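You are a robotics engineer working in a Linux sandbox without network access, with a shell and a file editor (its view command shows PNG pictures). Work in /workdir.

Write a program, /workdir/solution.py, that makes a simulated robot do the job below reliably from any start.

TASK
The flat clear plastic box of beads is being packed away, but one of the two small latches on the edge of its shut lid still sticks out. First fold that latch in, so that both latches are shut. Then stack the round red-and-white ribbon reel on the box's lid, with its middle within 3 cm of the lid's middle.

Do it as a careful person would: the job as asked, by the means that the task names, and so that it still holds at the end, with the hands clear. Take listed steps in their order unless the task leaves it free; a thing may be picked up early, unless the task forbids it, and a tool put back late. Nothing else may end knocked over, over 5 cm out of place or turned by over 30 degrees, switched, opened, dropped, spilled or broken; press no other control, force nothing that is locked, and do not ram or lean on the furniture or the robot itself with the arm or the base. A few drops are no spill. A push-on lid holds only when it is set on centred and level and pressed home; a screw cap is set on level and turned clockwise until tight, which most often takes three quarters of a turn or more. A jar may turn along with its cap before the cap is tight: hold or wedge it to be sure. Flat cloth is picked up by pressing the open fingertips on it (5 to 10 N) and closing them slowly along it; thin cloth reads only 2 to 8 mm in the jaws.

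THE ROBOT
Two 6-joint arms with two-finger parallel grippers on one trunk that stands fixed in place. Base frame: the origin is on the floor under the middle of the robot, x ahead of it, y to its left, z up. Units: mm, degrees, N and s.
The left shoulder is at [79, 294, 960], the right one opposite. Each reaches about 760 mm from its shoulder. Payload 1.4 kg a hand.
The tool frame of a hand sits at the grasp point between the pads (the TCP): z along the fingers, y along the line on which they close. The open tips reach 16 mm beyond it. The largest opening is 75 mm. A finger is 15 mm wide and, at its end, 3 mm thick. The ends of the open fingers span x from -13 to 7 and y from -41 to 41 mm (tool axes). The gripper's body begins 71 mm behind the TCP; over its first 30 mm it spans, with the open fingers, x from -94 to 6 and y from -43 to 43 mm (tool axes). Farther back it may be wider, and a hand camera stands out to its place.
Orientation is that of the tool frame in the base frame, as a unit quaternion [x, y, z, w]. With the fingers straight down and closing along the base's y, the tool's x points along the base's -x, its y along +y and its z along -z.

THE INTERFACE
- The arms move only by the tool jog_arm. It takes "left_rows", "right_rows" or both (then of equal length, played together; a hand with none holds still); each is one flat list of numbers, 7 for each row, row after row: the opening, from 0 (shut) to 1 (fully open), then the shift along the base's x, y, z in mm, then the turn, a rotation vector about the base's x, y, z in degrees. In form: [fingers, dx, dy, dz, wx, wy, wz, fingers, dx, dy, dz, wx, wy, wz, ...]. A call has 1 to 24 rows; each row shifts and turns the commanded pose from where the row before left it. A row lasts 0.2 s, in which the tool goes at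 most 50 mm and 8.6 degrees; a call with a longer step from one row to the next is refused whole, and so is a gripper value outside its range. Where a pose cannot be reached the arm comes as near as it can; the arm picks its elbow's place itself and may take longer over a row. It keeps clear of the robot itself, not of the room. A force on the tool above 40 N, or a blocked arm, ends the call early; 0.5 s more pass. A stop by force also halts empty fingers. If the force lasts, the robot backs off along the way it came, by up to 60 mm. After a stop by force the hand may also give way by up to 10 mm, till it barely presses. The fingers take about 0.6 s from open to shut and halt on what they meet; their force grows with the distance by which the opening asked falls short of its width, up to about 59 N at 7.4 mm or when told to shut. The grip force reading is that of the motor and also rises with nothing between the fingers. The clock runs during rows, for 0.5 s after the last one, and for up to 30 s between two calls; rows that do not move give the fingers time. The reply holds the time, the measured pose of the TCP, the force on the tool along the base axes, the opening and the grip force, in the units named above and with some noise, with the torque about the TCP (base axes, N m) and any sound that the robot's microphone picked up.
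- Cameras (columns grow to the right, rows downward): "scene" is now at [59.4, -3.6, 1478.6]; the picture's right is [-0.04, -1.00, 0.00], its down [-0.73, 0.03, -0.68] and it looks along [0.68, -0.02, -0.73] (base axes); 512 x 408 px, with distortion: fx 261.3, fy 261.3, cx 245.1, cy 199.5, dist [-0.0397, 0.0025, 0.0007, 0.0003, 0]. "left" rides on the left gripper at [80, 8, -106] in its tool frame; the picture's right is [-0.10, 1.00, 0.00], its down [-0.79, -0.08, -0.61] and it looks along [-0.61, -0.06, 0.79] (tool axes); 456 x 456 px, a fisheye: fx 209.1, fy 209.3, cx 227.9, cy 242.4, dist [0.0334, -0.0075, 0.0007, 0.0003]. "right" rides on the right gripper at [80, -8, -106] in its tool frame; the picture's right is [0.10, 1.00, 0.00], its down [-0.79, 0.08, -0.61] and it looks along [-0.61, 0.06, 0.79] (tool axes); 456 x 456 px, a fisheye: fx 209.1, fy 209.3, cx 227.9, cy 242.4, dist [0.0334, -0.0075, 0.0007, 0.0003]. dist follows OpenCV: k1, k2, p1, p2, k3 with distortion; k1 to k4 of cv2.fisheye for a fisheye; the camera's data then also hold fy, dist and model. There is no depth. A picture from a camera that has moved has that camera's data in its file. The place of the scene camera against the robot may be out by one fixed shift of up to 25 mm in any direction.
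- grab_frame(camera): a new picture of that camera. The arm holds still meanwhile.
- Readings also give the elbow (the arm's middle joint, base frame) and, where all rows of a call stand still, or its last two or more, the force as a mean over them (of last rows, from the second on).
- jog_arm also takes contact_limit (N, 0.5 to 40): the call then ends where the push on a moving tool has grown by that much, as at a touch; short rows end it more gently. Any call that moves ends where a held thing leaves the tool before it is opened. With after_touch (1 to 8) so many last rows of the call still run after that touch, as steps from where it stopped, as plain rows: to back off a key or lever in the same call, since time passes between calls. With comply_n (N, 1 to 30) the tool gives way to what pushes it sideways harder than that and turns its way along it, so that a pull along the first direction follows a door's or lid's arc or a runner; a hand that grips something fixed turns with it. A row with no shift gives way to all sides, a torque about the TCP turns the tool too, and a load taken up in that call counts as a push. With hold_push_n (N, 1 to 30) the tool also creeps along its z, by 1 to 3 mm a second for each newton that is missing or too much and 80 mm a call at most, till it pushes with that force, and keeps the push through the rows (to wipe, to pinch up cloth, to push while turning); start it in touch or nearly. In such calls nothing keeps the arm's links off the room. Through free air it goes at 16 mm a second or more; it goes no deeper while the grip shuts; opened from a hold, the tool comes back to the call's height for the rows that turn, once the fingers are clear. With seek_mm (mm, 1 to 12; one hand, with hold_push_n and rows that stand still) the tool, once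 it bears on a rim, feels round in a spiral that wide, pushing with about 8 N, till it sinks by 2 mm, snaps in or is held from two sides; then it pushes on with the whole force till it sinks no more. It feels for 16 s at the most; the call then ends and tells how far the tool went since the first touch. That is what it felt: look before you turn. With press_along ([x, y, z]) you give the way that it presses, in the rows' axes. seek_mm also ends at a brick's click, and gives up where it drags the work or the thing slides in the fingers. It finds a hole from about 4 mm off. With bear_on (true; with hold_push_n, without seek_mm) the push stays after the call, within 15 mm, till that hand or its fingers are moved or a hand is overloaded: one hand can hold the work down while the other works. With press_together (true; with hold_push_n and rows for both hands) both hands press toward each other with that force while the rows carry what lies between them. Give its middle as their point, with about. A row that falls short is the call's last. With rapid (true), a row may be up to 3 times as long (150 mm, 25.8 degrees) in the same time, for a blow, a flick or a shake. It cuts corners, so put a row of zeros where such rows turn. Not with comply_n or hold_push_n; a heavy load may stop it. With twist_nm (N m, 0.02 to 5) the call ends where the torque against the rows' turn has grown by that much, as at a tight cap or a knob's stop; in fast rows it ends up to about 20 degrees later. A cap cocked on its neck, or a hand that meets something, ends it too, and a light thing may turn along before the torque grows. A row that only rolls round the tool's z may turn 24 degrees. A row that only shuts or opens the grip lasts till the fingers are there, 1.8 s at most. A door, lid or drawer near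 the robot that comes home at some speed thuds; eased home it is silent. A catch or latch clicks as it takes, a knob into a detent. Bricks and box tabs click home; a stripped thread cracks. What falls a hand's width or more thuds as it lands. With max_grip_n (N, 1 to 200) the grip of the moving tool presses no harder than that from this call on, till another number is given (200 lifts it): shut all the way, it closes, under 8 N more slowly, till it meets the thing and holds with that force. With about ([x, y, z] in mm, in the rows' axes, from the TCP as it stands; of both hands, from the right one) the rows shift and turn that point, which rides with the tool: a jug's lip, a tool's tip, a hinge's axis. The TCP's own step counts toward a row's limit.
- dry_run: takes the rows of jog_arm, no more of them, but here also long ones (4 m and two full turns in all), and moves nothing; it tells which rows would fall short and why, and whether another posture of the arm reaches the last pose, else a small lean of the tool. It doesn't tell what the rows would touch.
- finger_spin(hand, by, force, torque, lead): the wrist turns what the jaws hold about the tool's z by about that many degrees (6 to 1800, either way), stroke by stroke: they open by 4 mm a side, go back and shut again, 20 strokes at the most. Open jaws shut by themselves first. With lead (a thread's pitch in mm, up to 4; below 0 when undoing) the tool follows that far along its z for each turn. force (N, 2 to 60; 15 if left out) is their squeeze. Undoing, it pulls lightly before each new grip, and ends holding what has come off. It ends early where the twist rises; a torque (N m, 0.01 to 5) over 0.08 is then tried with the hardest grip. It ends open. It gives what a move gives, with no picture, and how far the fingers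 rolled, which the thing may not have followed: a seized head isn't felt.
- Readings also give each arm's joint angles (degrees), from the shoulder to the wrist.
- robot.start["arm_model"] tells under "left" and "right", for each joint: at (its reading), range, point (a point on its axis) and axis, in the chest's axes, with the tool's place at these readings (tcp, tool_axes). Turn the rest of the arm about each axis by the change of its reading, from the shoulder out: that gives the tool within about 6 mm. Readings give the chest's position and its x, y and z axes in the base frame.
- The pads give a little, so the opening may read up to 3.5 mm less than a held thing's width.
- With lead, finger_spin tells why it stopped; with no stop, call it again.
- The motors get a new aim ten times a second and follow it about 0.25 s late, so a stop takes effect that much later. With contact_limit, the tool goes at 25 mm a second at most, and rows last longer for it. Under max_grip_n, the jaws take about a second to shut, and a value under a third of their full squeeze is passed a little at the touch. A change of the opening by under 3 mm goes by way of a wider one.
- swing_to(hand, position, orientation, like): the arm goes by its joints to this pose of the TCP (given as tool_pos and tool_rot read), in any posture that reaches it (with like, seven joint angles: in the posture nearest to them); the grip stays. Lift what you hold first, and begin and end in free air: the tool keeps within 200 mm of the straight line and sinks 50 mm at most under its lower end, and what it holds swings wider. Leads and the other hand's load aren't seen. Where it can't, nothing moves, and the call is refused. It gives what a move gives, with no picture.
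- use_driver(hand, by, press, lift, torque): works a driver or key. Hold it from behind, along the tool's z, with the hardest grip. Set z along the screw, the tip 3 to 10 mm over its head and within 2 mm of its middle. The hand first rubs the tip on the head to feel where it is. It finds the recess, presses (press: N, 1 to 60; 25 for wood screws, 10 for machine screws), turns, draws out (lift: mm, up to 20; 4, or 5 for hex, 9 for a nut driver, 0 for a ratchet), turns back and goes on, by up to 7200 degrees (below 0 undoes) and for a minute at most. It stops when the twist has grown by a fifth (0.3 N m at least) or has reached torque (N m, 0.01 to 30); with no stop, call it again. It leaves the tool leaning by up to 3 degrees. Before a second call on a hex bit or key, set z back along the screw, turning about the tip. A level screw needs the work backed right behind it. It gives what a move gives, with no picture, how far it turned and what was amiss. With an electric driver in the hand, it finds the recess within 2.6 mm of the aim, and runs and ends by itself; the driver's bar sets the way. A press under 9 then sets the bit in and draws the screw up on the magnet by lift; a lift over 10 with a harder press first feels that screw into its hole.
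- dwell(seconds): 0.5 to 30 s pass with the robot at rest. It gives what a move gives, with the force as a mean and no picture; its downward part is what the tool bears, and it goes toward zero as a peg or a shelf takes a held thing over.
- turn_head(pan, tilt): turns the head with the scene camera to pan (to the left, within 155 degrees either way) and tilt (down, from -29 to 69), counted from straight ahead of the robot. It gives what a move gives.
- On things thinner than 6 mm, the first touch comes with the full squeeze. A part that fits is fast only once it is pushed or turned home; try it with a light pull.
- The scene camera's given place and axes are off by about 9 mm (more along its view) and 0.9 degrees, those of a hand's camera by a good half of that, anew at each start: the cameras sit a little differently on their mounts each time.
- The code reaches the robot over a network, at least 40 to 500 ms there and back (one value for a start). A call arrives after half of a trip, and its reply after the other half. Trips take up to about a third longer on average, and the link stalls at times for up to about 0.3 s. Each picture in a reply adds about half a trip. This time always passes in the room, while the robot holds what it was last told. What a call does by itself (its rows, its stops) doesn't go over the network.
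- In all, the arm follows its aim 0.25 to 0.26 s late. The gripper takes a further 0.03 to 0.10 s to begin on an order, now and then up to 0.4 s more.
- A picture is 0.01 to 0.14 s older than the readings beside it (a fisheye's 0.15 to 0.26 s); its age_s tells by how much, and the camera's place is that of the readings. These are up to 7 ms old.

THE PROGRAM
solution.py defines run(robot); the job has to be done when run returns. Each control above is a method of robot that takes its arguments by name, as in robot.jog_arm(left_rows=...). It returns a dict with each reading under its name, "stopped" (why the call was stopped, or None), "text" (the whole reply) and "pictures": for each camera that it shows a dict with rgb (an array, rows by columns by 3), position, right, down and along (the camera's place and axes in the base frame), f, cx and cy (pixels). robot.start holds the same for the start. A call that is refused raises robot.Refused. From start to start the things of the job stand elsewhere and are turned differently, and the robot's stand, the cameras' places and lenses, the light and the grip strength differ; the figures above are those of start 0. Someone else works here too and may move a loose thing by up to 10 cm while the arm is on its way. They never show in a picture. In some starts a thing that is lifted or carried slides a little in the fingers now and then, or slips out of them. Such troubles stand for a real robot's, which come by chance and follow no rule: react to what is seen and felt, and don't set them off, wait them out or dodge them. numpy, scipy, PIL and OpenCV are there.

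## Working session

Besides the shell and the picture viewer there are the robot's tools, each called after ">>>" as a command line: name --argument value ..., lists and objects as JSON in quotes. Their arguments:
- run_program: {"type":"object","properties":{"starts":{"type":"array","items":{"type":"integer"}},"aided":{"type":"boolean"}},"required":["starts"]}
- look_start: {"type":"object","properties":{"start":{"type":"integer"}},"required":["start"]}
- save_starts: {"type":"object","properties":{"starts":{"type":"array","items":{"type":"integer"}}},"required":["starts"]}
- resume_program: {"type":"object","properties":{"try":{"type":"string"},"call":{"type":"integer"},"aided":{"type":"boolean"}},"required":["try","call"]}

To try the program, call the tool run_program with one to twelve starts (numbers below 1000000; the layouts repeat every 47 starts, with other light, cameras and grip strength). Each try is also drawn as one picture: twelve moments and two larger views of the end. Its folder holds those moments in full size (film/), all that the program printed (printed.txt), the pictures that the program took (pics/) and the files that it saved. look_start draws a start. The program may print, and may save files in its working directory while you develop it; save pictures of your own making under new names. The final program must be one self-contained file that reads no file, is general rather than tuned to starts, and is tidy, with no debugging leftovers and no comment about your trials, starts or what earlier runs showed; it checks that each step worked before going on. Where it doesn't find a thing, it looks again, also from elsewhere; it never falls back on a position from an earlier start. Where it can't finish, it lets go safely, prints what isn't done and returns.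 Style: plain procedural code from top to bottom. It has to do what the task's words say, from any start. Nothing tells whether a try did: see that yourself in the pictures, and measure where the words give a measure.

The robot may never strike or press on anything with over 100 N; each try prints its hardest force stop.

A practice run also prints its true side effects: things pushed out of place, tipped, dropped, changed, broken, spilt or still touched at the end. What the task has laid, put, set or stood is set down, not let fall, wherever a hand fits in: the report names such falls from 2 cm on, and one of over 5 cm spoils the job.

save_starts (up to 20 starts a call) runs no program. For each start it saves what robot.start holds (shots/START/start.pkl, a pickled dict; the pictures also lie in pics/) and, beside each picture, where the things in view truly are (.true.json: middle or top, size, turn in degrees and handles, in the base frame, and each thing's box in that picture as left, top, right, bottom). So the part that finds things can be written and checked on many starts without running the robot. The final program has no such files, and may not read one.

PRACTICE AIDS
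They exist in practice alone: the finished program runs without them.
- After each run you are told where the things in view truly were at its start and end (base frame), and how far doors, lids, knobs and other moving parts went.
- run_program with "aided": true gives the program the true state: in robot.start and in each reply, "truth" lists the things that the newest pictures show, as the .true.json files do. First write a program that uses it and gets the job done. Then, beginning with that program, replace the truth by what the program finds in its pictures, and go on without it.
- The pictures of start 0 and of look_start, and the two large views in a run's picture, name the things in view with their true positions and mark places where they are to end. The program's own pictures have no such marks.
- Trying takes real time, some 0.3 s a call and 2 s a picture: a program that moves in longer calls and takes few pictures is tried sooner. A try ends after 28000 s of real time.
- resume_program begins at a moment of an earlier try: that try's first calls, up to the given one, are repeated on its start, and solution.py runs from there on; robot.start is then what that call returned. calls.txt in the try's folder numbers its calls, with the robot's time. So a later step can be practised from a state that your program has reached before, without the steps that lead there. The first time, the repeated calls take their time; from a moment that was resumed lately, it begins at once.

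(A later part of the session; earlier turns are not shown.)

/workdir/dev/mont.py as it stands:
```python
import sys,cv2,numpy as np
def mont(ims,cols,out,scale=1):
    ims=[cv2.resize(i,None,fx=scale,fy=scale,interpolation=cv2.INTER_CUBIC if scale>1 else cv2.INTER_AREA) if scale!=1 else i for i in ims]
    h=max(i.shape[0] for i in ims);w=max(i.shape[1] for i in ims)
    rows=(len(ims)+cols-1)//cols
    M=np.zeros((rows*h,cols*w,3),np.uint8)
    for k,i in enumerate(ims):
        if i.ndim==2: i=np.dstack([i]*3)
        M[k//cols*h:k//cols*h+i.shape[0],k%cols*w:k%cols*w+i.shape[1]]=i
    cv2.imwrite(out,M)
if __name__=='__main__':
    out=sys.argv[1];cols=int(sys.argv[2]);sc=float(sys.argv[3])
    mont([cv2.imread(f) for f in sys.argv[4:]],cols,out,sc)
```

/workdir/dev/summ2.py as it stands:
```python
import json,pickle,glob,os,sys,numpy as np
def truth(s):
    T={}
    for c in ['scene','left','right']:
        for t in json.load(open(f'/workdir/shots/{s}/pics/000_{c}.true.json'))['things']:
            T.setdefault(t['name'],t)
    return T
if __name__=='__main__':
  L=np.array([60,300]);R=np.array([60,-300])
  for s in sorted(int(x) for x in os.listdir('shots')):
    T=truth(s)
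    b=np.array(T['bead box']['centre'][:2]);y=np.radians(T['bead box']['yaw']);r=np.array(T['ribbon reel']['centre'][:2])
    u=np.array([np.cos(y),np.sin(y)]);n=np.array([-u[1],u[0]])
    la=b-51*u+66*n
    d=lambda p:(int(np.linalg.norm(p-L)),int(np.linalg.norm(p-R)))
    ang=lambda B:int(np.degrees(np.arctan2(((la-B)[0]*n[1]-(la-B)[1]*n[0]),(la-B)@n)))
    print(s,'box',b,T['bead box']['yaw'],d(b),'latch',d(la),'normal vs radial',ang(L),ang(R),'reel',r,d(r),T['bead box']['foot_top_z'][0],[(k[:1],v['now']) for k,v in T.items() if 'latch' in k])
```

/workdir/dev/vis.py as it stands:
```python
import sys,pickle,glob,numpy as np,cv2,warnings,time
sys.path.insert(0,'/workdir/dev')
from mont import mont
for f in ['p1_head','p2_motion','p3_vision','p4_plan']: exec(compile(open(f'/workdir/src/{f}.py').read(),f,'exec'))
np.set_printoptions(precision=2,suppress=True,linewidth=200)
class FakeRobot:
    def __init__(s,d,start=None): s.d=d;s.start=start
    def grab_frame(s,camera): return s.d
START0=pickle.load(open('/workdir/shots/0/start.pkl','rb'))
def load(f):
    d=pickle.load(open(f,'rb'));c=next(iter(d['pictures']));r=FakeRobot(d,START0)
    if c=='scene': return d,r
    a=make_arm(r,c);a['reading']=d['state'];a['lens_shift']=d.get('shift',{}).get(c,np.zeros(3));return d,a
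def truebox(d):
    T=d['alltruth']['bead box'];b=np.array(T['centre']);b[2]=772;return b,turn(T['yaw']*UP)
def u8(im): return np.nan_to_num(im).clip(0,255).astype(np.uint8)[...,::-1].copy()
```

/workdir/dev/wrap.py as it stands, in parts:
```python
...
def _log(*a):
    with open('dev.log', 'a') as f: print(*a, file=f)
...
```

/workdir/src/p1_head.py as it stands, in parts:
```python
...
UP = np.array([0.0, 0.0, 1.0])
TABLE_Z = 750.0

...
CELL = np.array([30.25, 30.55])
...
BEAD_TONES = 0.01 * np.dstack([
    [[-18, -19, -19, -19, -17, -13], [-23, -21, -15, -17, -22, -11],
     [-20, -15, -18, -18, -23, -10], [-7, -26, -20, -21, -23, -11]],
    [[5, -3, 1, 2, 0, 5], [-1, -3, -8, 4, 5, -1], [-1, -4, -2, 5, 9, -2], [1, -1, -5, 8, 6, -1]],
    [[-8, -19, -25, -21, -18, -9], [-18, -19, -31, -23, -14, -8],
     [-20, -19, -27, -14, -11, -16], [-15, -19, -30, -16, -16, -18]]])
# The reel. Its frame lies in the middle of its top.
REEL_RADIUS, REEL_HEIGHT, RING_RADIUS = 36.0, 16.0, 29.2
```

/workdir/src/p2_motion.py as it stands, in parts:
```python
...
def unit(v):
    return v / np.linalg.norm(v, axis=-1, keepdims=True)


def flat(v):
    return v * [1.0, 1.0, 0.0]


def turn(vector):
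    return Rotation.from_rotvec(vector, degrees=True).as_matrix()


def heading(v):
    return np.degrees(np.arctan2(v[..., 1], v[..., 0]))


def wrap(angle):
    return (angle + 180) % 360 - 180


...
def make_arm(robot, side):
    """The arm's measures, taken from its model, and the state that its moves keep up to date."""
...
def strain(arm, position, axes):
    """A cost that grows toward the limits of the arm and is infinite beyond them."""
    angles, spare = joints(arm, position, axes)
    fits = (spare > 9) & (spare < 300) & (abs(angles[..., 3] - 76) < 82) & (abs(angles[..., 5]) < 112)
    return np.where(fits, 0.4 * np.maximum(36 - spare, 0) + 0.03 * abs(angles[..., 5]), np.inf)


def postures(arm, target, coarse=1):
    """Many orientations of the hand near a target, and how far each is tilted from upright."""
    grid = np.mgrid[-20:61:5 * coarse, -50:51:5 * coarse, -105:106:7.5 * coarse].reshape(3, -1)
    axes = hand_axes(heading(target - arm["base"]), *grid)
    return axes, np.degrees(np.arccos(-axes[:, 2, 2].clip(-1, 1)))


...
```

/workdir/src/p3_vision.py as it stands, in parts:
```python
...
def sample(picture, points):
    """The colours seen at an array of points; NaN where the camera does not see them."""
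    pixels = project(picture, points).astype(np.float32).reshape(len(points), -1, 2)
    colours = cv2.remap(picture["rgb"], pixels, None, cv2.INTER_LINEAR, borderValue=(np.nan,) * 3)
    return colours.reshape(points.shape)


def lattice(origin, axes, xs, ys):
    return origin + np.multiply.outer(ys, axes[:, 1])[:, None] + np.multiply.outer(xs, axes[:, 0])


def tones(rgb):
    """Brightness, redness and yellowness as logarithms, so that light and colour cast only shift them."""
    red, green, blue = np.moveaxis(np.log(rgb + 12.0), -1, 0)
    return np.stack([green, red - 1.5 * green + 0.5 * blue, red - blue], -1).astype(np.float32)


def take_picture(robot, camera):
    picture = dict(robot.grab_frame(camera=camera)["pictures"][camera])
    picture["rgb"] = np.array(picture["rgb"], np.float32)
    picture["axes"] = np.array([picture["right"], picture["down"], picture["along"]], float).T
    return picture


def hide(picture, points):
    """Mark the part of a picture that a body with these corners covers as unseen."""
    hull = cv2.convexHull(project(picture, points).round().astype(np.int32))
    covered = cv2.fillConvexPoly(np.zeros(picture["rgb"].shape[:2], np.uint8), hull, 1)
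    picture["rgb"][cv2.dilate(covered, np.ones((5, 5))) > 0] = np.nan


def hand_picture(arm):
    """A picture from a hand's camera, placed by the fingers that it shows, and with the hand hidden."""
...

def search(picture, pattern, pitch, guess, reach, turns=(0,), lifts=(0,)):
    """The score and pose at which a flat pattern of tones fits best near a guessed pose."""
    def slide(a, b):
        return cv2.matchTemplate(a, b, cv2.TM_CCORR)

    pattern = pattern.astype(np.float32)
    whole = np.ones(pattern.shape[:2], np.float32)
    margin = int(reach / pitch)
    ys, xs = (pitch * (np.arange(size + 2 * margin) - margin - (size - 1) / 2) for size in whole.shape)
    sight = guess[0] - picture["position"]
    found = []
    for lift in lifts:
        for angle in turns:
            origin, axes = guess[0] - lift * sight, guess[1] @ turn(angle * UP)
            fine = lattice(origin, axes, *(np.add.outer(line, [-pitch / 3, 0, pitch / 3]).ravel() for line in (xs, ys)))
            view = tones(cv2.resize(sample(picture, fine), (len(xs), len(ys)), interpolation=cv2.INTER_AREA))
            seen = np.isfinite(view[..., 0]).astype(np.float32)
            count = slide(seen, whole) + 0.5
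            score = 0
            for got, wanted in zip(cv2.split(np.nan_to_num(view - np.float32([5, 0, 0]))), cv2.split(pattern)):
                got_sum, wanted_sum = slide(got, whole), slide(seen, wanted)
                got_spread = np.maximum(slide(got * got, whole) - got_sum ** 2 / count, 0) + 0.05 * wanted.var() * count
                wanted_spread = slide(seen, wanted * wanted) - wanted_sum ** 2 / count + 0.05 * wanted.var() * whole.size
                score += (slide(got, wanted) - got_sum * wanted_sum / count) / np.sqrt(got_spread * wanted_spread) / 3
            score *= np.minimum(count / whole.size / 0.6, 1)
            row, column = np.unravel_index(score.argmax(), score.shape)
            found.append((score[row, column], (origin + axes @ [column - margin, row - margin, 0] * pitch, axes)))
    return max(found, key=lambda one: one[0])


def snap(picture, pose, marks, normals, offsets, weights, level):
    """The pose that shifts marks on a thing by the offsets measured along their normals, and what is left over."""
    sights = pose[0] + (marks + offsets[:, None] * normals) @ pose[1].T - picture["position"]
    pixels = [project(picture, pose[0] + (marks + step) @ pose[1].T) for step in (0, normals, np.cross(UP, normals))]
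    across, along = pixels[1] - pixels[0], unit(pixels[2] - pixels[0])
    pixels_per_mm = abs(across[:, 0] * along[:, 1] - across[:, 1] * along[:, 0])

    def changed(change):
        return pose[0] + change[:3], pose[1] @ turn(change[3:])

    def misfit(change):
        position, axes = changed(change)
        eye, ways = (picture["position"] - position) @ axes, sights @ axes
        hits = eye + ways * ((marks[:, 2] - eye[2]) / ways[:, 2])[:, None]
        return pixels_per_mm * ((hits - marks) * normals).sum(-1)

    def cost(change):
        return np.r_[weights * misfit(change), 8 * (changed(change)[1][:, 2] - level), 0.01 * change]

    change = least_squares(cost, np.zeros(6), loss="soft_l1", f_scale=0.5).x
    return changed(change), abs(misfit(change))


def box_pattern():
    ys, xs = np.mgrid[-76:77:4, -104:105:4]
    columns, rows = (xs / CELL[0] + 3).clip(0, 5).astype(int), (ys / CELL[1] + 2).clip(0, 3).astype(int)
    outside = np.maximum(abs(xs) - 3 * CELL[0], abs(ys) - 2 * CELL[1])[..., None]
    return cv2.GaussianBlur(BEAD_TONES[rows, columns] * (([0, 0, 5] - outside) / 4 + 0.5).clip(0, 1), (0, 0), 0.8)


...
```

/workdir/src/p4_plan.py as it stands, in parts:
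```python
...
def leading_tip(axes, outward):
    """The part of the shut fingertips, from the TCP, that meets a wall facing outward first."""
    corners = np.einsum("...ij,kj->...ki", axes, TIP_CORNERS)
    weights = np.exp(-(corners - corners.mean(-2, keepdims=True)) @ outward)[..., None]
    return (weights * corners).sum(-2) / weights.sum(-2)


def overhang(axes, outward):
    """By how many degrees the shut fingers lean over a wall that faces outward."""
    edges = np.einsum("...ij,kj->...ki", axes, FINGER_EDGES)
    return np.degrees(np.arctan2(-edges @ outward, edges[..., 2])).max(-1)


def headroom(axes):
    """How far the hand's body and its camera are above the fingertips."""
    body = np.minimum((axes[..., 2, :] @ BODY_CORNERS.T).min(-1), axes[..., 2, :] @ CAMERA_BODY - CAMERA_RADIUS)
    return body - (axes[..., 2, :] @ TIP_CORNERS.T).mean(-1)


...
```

View /tmp/a.png

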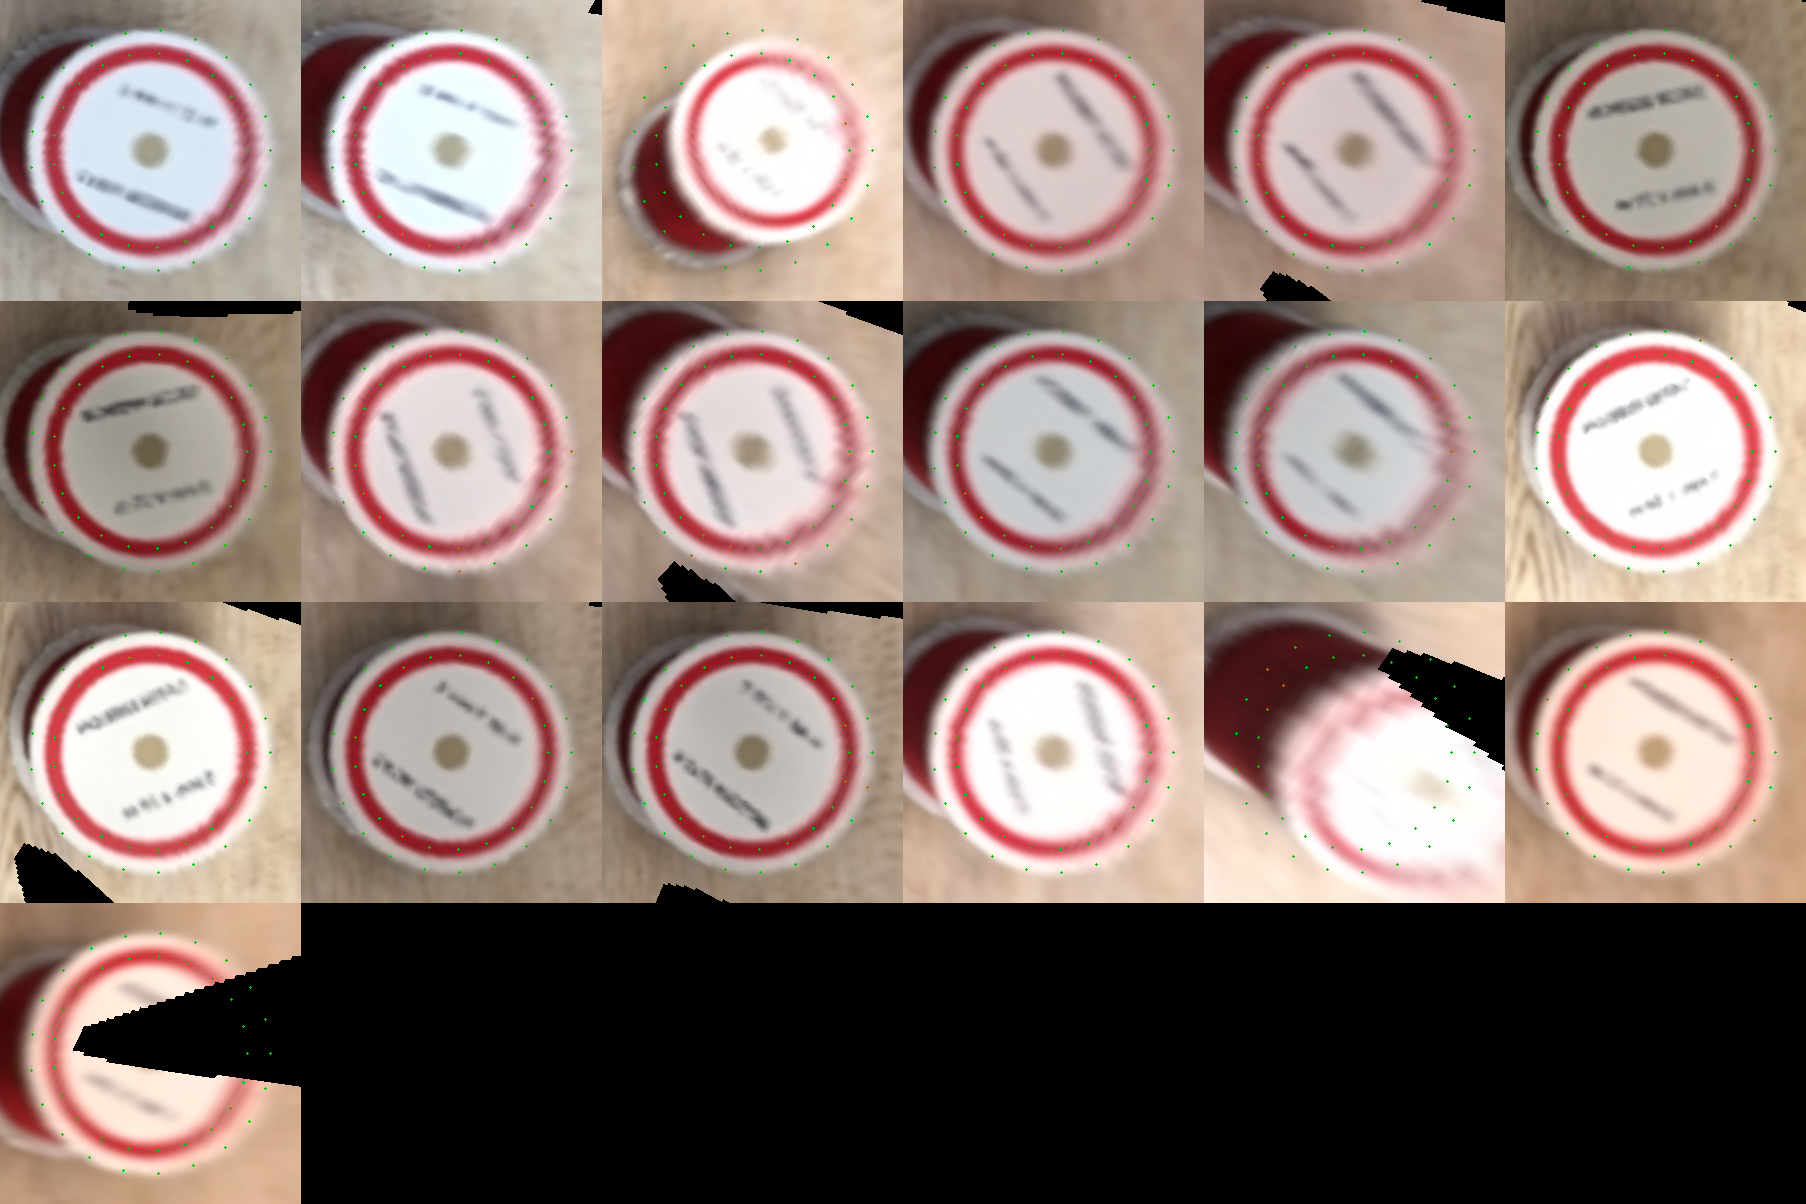

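```bash
cd /workdir; python3 - <<'E'
s=open('src/p3_vision.py').read()
i=s.index('def search(');j=s.index('def snap(');k=s.index('def box_pattern')
s=s[:i]+'''def plane_view(picture, pose, half, pitch):
    """The tones on a square of the plane of a pose, as if seen from straight above."""
    count = 2 * int(half / pitch) + 1
    line = pitch * (np.arange(3 * count) - (3 * count - 1) / 2) / 3
    return tones(cv2.resize(sample(picture, lattice(*pose, line, line)), (count, count), interpolation=cv2.INTER_AREA))


def likeness(view, pattern):
    """The correlation of a pattern with each place in a view, leaving out what is unknown in either."""
    def slide(a, b):
        return cv2.matchTemplate(a, b, cv2.TM_CCORR)

    seen, known = (np.isfinite(layers[..., 0]).astype(np.float32) for layers in (view, pattern))
    count = slide(seen, known).clip(1)
    score = 0
    for got, wanted in zip(*(cv2.split(np.nan_to_num(layers).astype(np.float32)) for layers in (view, pattern))):
        got_sum, wanted_sum, noise = slide(got, known), slide(seen, wanted), 0.05 * wanted.var() * known.sum()
        got_spread = (slide(got * got, known) - got_sum ** 2 / count).clip(0) + noise
        wanted_spread = (slide(seen, wanted * wanted) - wanted_sum ** 2 / count).clip(0) + noise
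        score += (slide(got, wanted) - got_sum * wanted_sum / count) / np.sqrt(got_spread * wanted_spread)
    return score / 3 * np.minimum(2 * count / known.sum(), 1)


def search(picture, looks, half, pitch, guesses, reach, turns=(0,)):
    """The score and pose at which a thing that looks so fits best, in the planes of some guessed poses."""
    line = pitch * np.arange(-(half // pitch), half // pitch + 1)
    found = []
    for origin, axes in guesses:
        view = plane_view(picture, (origin, axes), half + reach, pitch)
        for angle in turns:
            turned = axes @ turn(angle * UP)
            score = likeness(view, looks(lattice(0, turn(-angle * UP), line, line), (origin - picture["position"]) @ turned))
            ys, xs = pitch * (np.indices(score.shape).reshape(2, -1) - len(score) // 2)
            best = np.where(np.hypot(xs, ys) <= reach, score.ravel(), -1).argmax()
            found.append((score.flat[best], (origin + axes @ [xs[best], ys[best], 0], turned)))
    return max(found, key=lambda one: one[0])


def nearer_and_farther(picture, pose, shares):
    return [(pose[0] + share * (pose[0] - picture["position"]), pose[1]) for share in shares]


'''+s[j:k]+'''def box_looks(points, sight):
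    """The tones of the box at points of its lid's plane, seen along a line of sight."""
    beads = (points - 6 * sight / min(sight[2], -1))[..., :2]
    column, row = np.moveaxis((beads / CELL + [3, 2]).clip(0, [5, 3]).astype(int), -1, 0)
    outside = (abs(beads) - CELL * [3, 2]).max(-1, keepdims=True)
    pattern = BEAD_TONES[row, column] * (([0, 0, 5] - outside) / 4 + 0.5).clip(0, 1)
    return np.where(outside < 16, cv2.GaussianBlur(pattern, (0, 0), 0.8), np.nan)


def fit_box(picture, pose):
    """Refine the box's pose by the pale walls between its compartments; also the share of them that was seen."""
    marks = np.array([[x, y + 0.5, 0] for x in range(-2, 3) for y in range(-2, 2)]
                     + [[x + 0.5, y, 0] for x in range(-3, 3) for y in range(-1, 2)]) * [*CELL, 0] - [0, 0, 4]
    normals = np.repeat(np.eye(3)[:2], [20, 18], axis=0)
    for reach, length in (9, 25), (4, 15), (2.5, 12):
        steps = np.arange(-reach - 3, reach + 3.1, 0.25)
        strips = (marks[:, None, None] + steps[:, None, None] * normals[:, None, None]
                  + np.arange(-length, length + 1)[:, None] * np.cross(UP, normals)[:, None, None])
        blue = np.sort(np.log(sample(picture, pose[0] + strips @ pose[1].T)[..., 2] + 12))
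        profiles = ndimage.gaussian_filter1d(blue[..., :3 * length // 2].mean(2), 2, axis=1)
        ridges = np.nan_to_num(profiles[:, 12:-12] - (profiles[:, :-24] + profiles[:, 24:]) / 2)
        weights = (ridges.max(1) / 0.06).clip(0, 1)
        pose, misfit = snap(picture, pose, marks, normals, steps[12 + ridges.argmax(1)], weights, UP)
    return pose, ((misfit < 1) * weights).sum() / max(np.isfinite(profiles).all(1).sum(), 12)


def find_box(picture, guess, reach, sway=8):
    """The box's pose in a hand's picture, within some mm and degrees of a guess, or None."""
    guesses = nearer_and_farther(picture, guess, [-0.12, 0, 0.12])
    _, pose = search(picture, box_looks, 132, 6, guesses, reach, np.arange(-sway, sway + 1, 8))
    guesses = nearer_and_farther(picture, pose, [-0.1, -0.05, 0, 0.05, 0.1])
    score, pose = search(picture, box_looks, 132, 4, guesses, 16, [-4, 0, 4])
    pose, share = fit_box(picture, pose)
    _log('  box score %.2f share %.2f' % (score, share), pose[0], Rotation.from_matrix(pose[1] @ guess[1].T).as_rotvec(degrees=True))  # DEV
    return pose if score > 0.45 and share > 0.65 and pose[1][2, 2] > 0.98 else None


def reel_looks(points, sight):
    """The tones of the reel at points of its top's plane, seen along a line of sight."""
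    radius = np.linalg.norm(points, axis=-1, keepdims=True)
    drift = flat(sight) * REEL_HEIGHT / max(-sight[2], 1)
    deeper = points + (-points @ drift / (drift @ drift + 1)).clip(0, 1)[..., None] * drift
    ribbon = np.linalg.norm(deeper, axis=-1, keepdims=True) < 31
    ring = np.exp(-((radius - RING_RADIUS) / 3.5) ** 2)
    pattern = np.where(radius < REEL_RADIUS, [0.15, 0, -0.15] + ring * [-0.7, 0.7, 0.6], ribbon * [-1.2, 0.8, 0.6])
    return cv2.GaussianBlur(pattern, (0, 0), 0.8)


def fit_reel(picture, pose, level):
    """Refine the reel's pose by the red ring on its top; also the share of the ring that was seen."""
    normals = turn(np.outer(np.arange(0, 360, 7.5), UP))[:, 0]
    marks = RING_RADIUS * normals
    for reach in 6, 4, 3, 2:
        steps = np.arange(-reach - 4.5, reach + 4.55, 0.1)
        strips = marks[:, None] + steps[:, None] * normals[:, None]
        green = np.sqrt(sample(picture, pose[0] + strips @ pose[1].T)[..., 1])
        edges = green[:, :-12] - green[:, 12:]
        bands = np.nan_to_num(np.sqrt(np.maximum(edges[:, 12:-66], 0) * np.maximum(-edges[:, 66:-12], 0)))
        bands = ndimage.gaussian_filter1d(bands, 3, axis=1)
        weights = (bands.max(1) / 0.3).clip(0, 1)
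        pose, misfit = snap(picture, pose, marks, normals, steps[45 + bands.argmax(1)], weights, level)
    return pose, ((misfit < 0.7) * weights).mean()


def find_reel(picture, place, reach, level=UP):
    """The reel's pose in a hand's picture, within some mm of a place and roughly level, or None."""
    side = unit(np.cross(level, place - picture["position"]))
    pose = place, np.column_stack([side, np.cross(level, side), level])
    _, pose = search(picture, reel_looks, 51, 3, nearer_and_farther(picture, pose, [-0.15, 0, 0.15]), reach)
    guesses = [(position, axes @ turn([tilt, 0, 0])) for tilt in (-5, 0, 5)
               for position, axes in nearer_and_farther(picture, pose, np.arange(-0.15, 0.16, 0.05))]
    score, pose = search(picture, reel_looks, 50, 2, guesses, 20)
    pose, share = fit_reel(picture, pose, level)
    _log('  reel score %.2f share %.2f' % (score, share), pose[0], pose[1][:2, 2] * 57)  # DEV
    return pose if score > 0.5 and share > 0.6 else None
'''
s=s.replace('np.log(rgb + 12.0)','np.log((rgb + 12) / 180)')
open('src/p3_vision.py','w').write(s)
E
sed -i 's/36.0, 16.0, 29.2/36.0, 16.0, 29.1/' src/p1_head.py
echo "_log=print" >> dev/vis.py
cat > dev/tr.py <<'E'
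from vis import *
for s in [0,1,10,3,4,5,6,7,8,9]:
    fs=sorted(glob.glob(f'/workdir/runs/014_start{s}/g*.pkl'));cal={}
    for f in fs[1:]:
        d,a=load(f);hand_picture(a)
        if a['clarity']>cal.get(a['side'],(-2,))[0]: cal[a['side']]=a['clarity'],a['lens_shift']
    print(s,cal)
    for i,f in enumerate(fs[1:]):
        d,a=load(f);a['clarity'],a['lens_shift']=cal[a['side']];t0=time.time();p=hand_picture(a)
        if i<(1 if s==8 else 3):
            g=truebox(d);r=find_box(p,(g[0]+[40,-60,0],g[1]),130,24)
        else: r=find_reel(p,np.array(d['alltruth']['ribbon reel']['centre'])+[-40,60,8],130)
        if r is None: print('FAIL',f)
print(time.time()-t0)
E
time python3 dev/tr.py
cat > dev/ts.py <<'E'
from vis import *
from summ2 import truth
import os
ims=[]
def items():
    for f in sorted(glob.glob('/workdir/runs/014_start*/g*_scene.pkl')):
        d,r=load(f);yield f[14:25],r,d['alltruth']
    for s in range(11,50,2):
        d=pickle.load(open(f'/workdir/shots/{s}/start.pkl','rb'));yield s,FakeRobot(d),truth(s)
for s,r,T in items():
    t0=time.time();p=take_picture(r,'scene')
    sr,reel=search(p,reel_looks,48,3,[(np.array([400,0,766.]),np.eye(3))],500)
    sr2,reel=search(p,reel_looks,48,2,[reel],20)
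    hide(p,reel[0]+turn(np.outer(np.arange(0,360,20),UP))[:,0]*40-5*UP)
    sr3,_=search(p,reel_looks,48,3,[(np.array([400,0,766.]),np.eye(3))],500)
    sb,box=search(p,box_looks,132,6,[(np.array([400,0,773.]),np.eye(3))],500,np.arange(0,360,10))
    sb2,box=search(p,box_looks,132,3,[box],15,np.arange(-6,7,1.5))
    sb3,_=search(p,box_looks,132,3,[box],15,180+np.arange(-6,7,3))
    print(s,'reel %.2f %.2f other %.2f'%(sr,sr2,sr3),(reel[0]-T['ribbon reel']['centre'])[:2],'box %.2f %.2f flip %.2f'%(sb,sb2,sb3),(box[0]-T['bead box']['centre'])[:2].round(),round(wrap(heading(box[1][:,0])-T['bead box']['yaw'])),round(time.time()-t0,1))
E
python3 dev/ts.py
```

```text
0 {'left': (np.float32(0.67236465), array([-6.5, -2.5,  2.5])), 'right': (np.float32(0.6730494), array([-1.3, -4.3,  2.6]))}
  box score 0.75 share 1.00 [532.35 135.66 763.72] [ 5.23  1.34 -3.32]
  box score 0.71 share 1.00 [553.61 128.45 787.98] [ 4.86 -0.83 -3.13]
  box score 0.68 share 1.00 [553.33 126.41 788.61] [ 5.18 -1.21 -3.04]
  reel score 0.70 share 1.00 [ 662.69 -160.69  764.34] [ 1.37 -2.18]
  reel score 0.72 share 1.00 [ 664.17 -161.49  766.76] [ 1.03 -2.27]
1 {'left': (np.float32(0.6690575), array([0.4, 6.2, 0.6]))}
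  box score 0.77 share 0.97 [541.36 147.2  776.21] [ 1.71 -0.44 -2.8 ]
  box score 0.75 share 1.00 [549.97 142.92 773.56] [-0.84 -0.75 -3.28]
  box score 0.75 share 1.03 [551.35 141.31 776.31] [-0.99 -1.   -3.02]
  reel score 0.76 share 1.00 [727.77   0.51 769.67] [-1.24 -1.32]
10 {'left': (np.float32(0.7078451), array([-5.8,  2.7, 11.1])), 'right': (np.float32(0.53287494), array([-1.3,  4. ,  4.6]))}
  box score 0.75 share 0.97 [701.3  145.47 786.8 ] [-1.21 -2.91  2.93]
  box score 0.75 share 1.00 [697.17 152.34 784.9 ] [-1.   -1.85  3.12]
  box score 0.73 share 1.00 [695.47 152.99 784.36] [-1.13 -2.03  3.18]
  reel score 0.65 share 1.00 [600.12 -33.49 773.3 ] [-0.81 -3.  ]
  reel score 0.67 share 1.00 [600.1  -35.68 774.37] [-1.01 -3.15]
3 {'right': (np.float32(0.6279463), array([-0.9, -3.5,  3.6]))}
  box score 0.61 share 1.00 [445.15 -53.8  786.65] [-1.13 -3.67 -2.14]
  box score 0.67 share 1.00 [446.39 -48.69 771.41] [-1.85 -1.52 -2.49]
  box score 0.71 share 1.00 [445.39 -46.04 772.  ] [-1.68 -1.35 -2.29]
  reel score 0.60 share 1.00 [ 570.85 -242.62  766.57] [0.3  2.02]
  reel score 0.60 share 1.00 [ 571.37 -244.15  768.68] [0.17 2.09]
4 {'left': (np.float32(0.723824), array([1.5, 0.2, 3.2])), 'right': (np.float32(0.59240246), array([  3.6,  -4.7, -12.1]))}
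  box score 0.75 share 0.98 [662.76 160.84 780.77] [-0.83 -0.42 -1.15]
  box score 0.70 share 0.97 [661.4 159.6 781.2] [-1.4  -0.65 -1.2 ]
  box score 0.70 share 1.00 [661.83 162.07 780.17] [-1.45 -0.97 -0.97]
  reel score 0.66 share 1.00 [633.74  -1.82 779.12] [-2.65 -1.6 ]
  reel score 0.69 share 0.75 [655.1   18.61 766.22] [ 0.05 -6.19]
5 {'left': (np.float32(0.14485835), array([-2.9, -2. ,  4.3])), 'right': (np.float32(0.65884393), array([ 3.5,  1.6, -0.2]))}
  box score 0.79 share 1.00 [555.69 235.93 775.89] [ 1.79 -1.86  0.58]
  box score 0.77 share 1.00 [550.85 227.6  774.45] [-1.45 -2.2   0.39]
  box score 0.77 share 1.00 [550.27 228.78 776.32] [-1.6  -2.11  0.46]
  reel score 0.68 share 1.00 [667.98 -13.58 763.55] [0.47 1.93]
  reel score 0.76 share 1.00 [669.68 -14.75 762.83] [0.31 1.83]
6 {'left': (np.float32(0.76790667), array([-0.2,  3.5, -9.6])), 'right': (np.float32(0.6175137), array([-11.3,   2.2,  14.4]))}
  box score 0.61 share 1.00 [479.07 117.44 773.45] [ 0.57  2.03 -0.7 ]
  box score 0.71 share 1.00 [490.43 131.56 786.18] [ 2.69 -1.39 -2.  ]
  box score 0.72 share 1.00 [491.49 129.44 784.9 ] [ 2.47 -1.57 -2.29]
  reel score 0.59 share 1.00 [ 401.21 -132.36  770.33] [-2.96 -0.72]
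  reel score 0.56 share 1.00 [ 399.16 -132.32  770.05] [-2.9  -0.73]
7 {'left': (np.float32(0.65722907), array([-6. ,  4.5, -1.3])), 'right': (np.float32(0.67166936), array([ 1.3, -0.3,  2.9]))}
  box score 0.81 share 1.00 [557.05 148.01 773.47] [ 0.72  1.08 -0.66]
  box score 0.77 share 1.00 [561.4  150.26 772.12] [-0.1   1.24 -0.82]
  box score 0.75 share 1.00 [562.23 150.12 772.6 ] [-0.5   0.86 -0.75]
  reel score 0.62 share 1.00 [ 497.71 -199.03  764.84] [-0.61 -2.65]
  reel score 0.58 share 1.00 [ 497.88 -200.22  766.1 ] [-0.31 -2.41]
8 {'left': (np.float32(0.73392755), array([ 1.1, -0.4, -8.2])), 'right': (np.float32(0.4223076), array([ 1.5, -0.4, -0.8]))}
  box score 0.72 share 1.00 [569.13 185.94 778.21] [-1.1  -1.81 -0.64]
  reel score 0.66 share 1.00 [677.05 -65.92 776.56] [-2.53 -0.06]
  reel score 0.82 share 0.59 [684.64  34.32 775.27] [-2.59 -0.31]
FAIL /workdir/runs/014_start8/g012_right.pkl
9 {'left': (np.float32(0.56720275), array([-6.2, -1.7,  3.9])), 'right': (np.float32(0.52848786), array([1.8, 0. , 0.2]))}
  box score 0.73 share 1.00 [657.23 122.46 781.11] [-3.63 -2.26  5.17]
  box score 0.70 share 1.00 [670.61 128.25 793.46] [-4.23 -1.3   3.64]
  box score 0.67 share 1.00 [669.82 130.76 794.65] [-4.09 -1.22  3.68]
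  reel score 0.63 share 1.00 [591.   -88.95 768.41] [-0.38 -2.64]
  reel score 0.69 share 0.81 [ 638.55 -132.67  766.6 ] [-0.62 -2.77]
0.3846108913421631
014_start0/ reel 0.65 0.59 other 0.26 [-10. -10.] box 0.67 0.68 flip 0.20 [-4. -9.] -2 0.9
014_start1/ reel 0.64 0.58 other 0.34 [ 6. -1.] box 0.68 0.67 flip 0.20 [11. -1.] 0 0.7
014_start10 reel 0.69 0.58 other 0.31 [-13.  -3.] box 0.67 0.66 flip 0.19 [-15.  -6.] 0 0.8
014_start3/ reel 0.65 0.56 other 0.33 [ -3. -18.] box 0.66 0.65 flip 0.22 [  0. -13.] -2 0.7
014_start4/ reel 0.67 0.56 other 0.31 [4. 0.] box 0.67 0.66 flip 0.15 [ 4. -2.] 0 0.7
014_start5/ reel 0.61 0.51 other 0.33 [-20.  21.] box 0.68 0.66 flip 0.18 [-12.  11.] 4 0.7
014_start6/ reel 0.61 0.63 other 0.32 [-9. 18.] box 0.67 0.66 flip 0.30 [-11.  19.] 0 0.7
014_start7/ reel 0.69 0.64 other 0.31 [-4.  3.] box 0.77 0.76 flip 0.21 [-5.  4.] 0 0.7
014_start8/ reel 0.60 0.52 other 0.31 [ 4. -3.] box 0.76 0.75 flip 0.28 [-1. -5.] 1 0.7
014_start9/ reel 0.64 0.58 other 0.32 [-42.  -3.] box 0.64 0.63 flip 0.18 [-46. -10.] -1 0.7
11 reel 0.37 0.34 other 0.24 [-1.  8.] box 0.43 0.41 flip 0.07 [ 110. -315.] -4 0.7
13 reel 0.23 0.22 other 0.21 [ 249. -147.] box 0.71 0.70 flip 0.25 [-16. -35.] -2 0.7
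15 reel 0.29 0.31 other 0.23 [380.  -6.] box 0.71 0.70 flip 0.25 [-18. -16.] 3 0.6
17 reel 0.26 0.30 other 0.25 [348.  30.] box 0.63 0.61 flip 0.13 [3. 9.] 4 0.6
19 reel 0.39 0.34 other 0.23 [-12.   9.] box 0.67 0.66 flip 0.21 [-11.   4.] 0 0.6
21 reel 0.53 0.48 other 0.23 [-17.  10.] box 0.42 0.40 flip 0.26 [ -20. -373.] -120 0.7
23 reel 0.29 0.30 other 0.29 [326. -65.] box 0.64 0.63 flip 0.14 [-15.  -9.] -2 0.7
25 reel 0.17 0.17 other 0.19 [-224.   67.] box 0.48 0.43 flip 0.24 [-445. -326.] -50 0.8
27 reel 0.40 0.36 other 0.23 [ 5. 14.] box 0.48 0.44 flip 0.22 [-496.  160.] -10 0.8
29 reel 0.24 0.20 other 0.23 [-258.  486.] box 0.51 0.51 flip 0.08 [-0. 11.] 0 0.8
31 reel 0.28 0.29 other 0.24 [  1. -25.] box 0.58 0.57 flip 0.09 [21.  7.] -1 0.8
33 reel 0.27 0.30 other 0.27 [309.  -2.] box 0.70 0.69 flip 0.19 [-25.  13.] 0 0.7
35 reel 0.36 0.34 other 0.22 [ 5. 12.] box 0.43 0.44 flip -0.03 [10.  4.] -2 0.6
37 reel 0.27 0.22 other 0.30 [-146.  553.] box 0.62 0.61 flip 0.12 [2. 7.] -1 0.6
39 reel 0.20 0.17 other 0.21 [-223.  529.] box 0.53 0.53 flip 0.10 [ 2. -1.] -1 0.6
41 reel 0.42 0.46 other 0.26 [-16. -16.] box 0.58 0.59 flip 0.08 [-12. -18.] 0 0.6
43 reel 0.40 0.37 other 0.21 [ 5. -4.] box 0.60 0.58 flip 0.16 [  2. -12.] 2 0.6
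45 reel 0.24 0.22 other 0.23 [421. -87.] box 0.66 0.65 flip 0.14 [-16. -10.] 0 0.6
47 reel 0.21 0.18 other 0.22 [-213.  472.] box 0.46 0.44 flip 0.12 [-105. -294.] 12 0.6
49 reel 0.29 0.29 other 0.21 [ 369. -110.] box 0.55 0.54 flip 0.11 [-22. -32.] -1 0.6
real	0m22.865s
user	0m22.370s
sys	0m1.094s
```

```bash
cd /workdir; python3 - <<'E'
s=open('src/p3_vision.py').read()
i=s.index('    guesses = [(position, axes @ turn([tilt');j=s.index("    _log('  reel score")
s=s[:i]+'''    fits = []
    for position, axes in nearer_and_farther(picture, pose, [-0.14, -0.07, 0, 0.07, 0.14]):
        score, pose = search(picture, reel_looks, 50, 2, [(position, axes @ turn([tilt, 0, 0])) for tilt in (-4, 0, 4)], 20)
        fits.append((score, *fit_reel(picture, pose, level)))
    score, pose, share = max(fits, key=lambda fit: 0.3 * fit[0] + fit[2])
'''+s[j:]
s=s.replace("return pose, ((misfit < 0.7) * weights).mean()","return pose, (np.exp(-misfit ** 2) * weights).sum() / max(np.isfinite(green).all(1).sum(), 32)")
s=s.replace("score > 0.5 and share > 0.6 else None","score > 0.45 and share > 0.7 else None")
s+='''

def free_table(picture, middle):
    """A map, in squares of MAP_PITCH round a place on the table, of the distance to any thing or edge."""
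    view = np.nan_to_num(plane_view(picture, (middle, np.eye(3)), 500, MAP_PITCH), nan=-3)
    view = cv2.GaussianBlur(view, (0, 0), 0.8)
    even = (cv2.morphologyEx(view, cv2.MORPH_GRADIENT, np.ones((3, 3))) < [0.13, 0.05, 0.06]).all(-1)
    parts, _ = ndimage.label(ndimage.binary_opening(even, iterations=2))
    near = parts[len(parts) // 3:-len(parts) // 3, len(parts) // 3:-len(parts) // 3]
    table = parts == np.bincount(near[near > 0], minlength=1).argmax()
    return MAP_PITCH * (ndimage.distance_transform_edt(table) - ndimage.distance_transform_edt(~table) + 0.5)
'''
open('src/p3_vision.py','w').write(s)
E
sed -i 's/^TABLE_Z = 750.0/TABLE_Z = 750.0\nMAP_PITCH = 5/' src/p1_head.py
python3 dev/tr.py | grep -E "reel|FAIL"
cat > dev/tf.py <<'E'
from vis import *
ims=[]
for f in sys.argv[1:]:
    d,r=load(f);p=take_picture(r,'scene');m=np.array([560,50,750.])
    F=free_table(p,m);l=np.arange(-500,501,5.);im=u8(sample(p,lattice(m,np.eye(3),l,l)));im[F<0,1]//=2
    ims.append(cv2.resize(im,None,fx=2,fy=2,interpolation=cv2.INTER_NEAREST))
mont(ims,5,'/tmp/a.png')
E
python3 dev/tf.py runs/014_start*/g*scene.pkl
cd dev; python3 - <<'E'
from vis import *
a=make_arm(FakeRobot(None,START0),'left')
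for lim,hr in((-4,24),(8,24),(45,24),(55,24)):
  row=[]
  for phi in range(0,181,15):
    n=turn(phi*UP)@[-1,0,0];best=0
    for d in range(440,800,10):
        h=flat(a['base'])+[d,0,772];axes,tilt=postures(a,h,2 if d<520 else 1);u=(overhang(axes,n)<lim)&(headroom(axes)>hr);axes=axes[u];pl=h-leading_tip(axes,n)
        if np.isfinite(np.maximum(strain(a,pl-12*UP,axes),strain(a,pl+10*n-12*UP*(lim>10),axes)).min()): best=d
        else: break
    row.append(best)
  print(lim,row)
E
```

```text
  reel score 0.69 share 0.99 [ 662.75 -160.66  764.28] [ 1.3  -2.23]
  reel score 0.72 share 0.98 [ 664.09 -161.52  766.82] [ 1.02 -2.32]
  reel score 0.74 share 0.99 [727.75   0.49 769.66] [-1.29 -1.29]
  reel score 0.63 share 0.99 [600.21 -33.47 773.22] [-0.93 -2.96]
  reel score 0.67 share 0.99 [600.2  -35.61 774.29] [-1.   -3.19]
  reel score 0.59 share 0.99 [ 570.96 -242.62  766.45] [0.21 2.06]
  reel score 0.59 share 0.99 [ 571.46 -244.13  768.62] [0.14 2.11]
  reel score 0.65 share 0.98 [633.83  -1.76 779.04] [-2.76 -1.61]
  reel score 0.68 share 0.62 [655.94  18.6  765.24] [ 1.02 -3.96]
FAIL /workdir/runs/014_start4/g021_right.pkl
  reel score 0.68 share 0.99 [668.1  -13.53 763.46] [0.46 1.91]
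  reel score 0.76 share 0.98 [669.56 -14.82 762.88] [0.33 1.77]
  reel score 0.58 share 0.99 [ 401.14 -132.38  770.41] [-2.72 -0.49]
  reel score 0.54 share 0.99 [ 399.11 -132.35  770.07] [-2.83 -0.75]
  reel score 0.61 share 0.99 [ 497.74 -199.    764.78] [-0.57 -2.58]
  reel score 0.57 share 0.99 [ 497.9  -200.2   766.09] [-0.42 -2.51]
  reel score 0.66 share 0.99 [676.98 -65.99 776.58] [-2.61  0.01]
  reel score 0.82 share 0.83 [688.    38.62 773.83] [-2.58 -0.57]
  reel score 0.63 share 0.99 [590.95 -88.99 768.47] [-0.37 -2.74]
  reel score 0.68 share 1.04 [ 638.62 -132.68  766.57] [-0.68 -2.68]
-4 [720, 720, 720, 720, 720, 710, 690, 650, 620, 550, 480, 450, 0]
8 [720, 720, 720, 720, 720, 710, 700, 680, 650, 600, 550, 500, 460]
45 [720, 720, 720, 720, 720, 720, 720, 710, 700, 680, 660, 640, 640]
55 [720, 720, 720, 720, 720, 720, 720, 710, 700, 690, 670, 660, 660]
```

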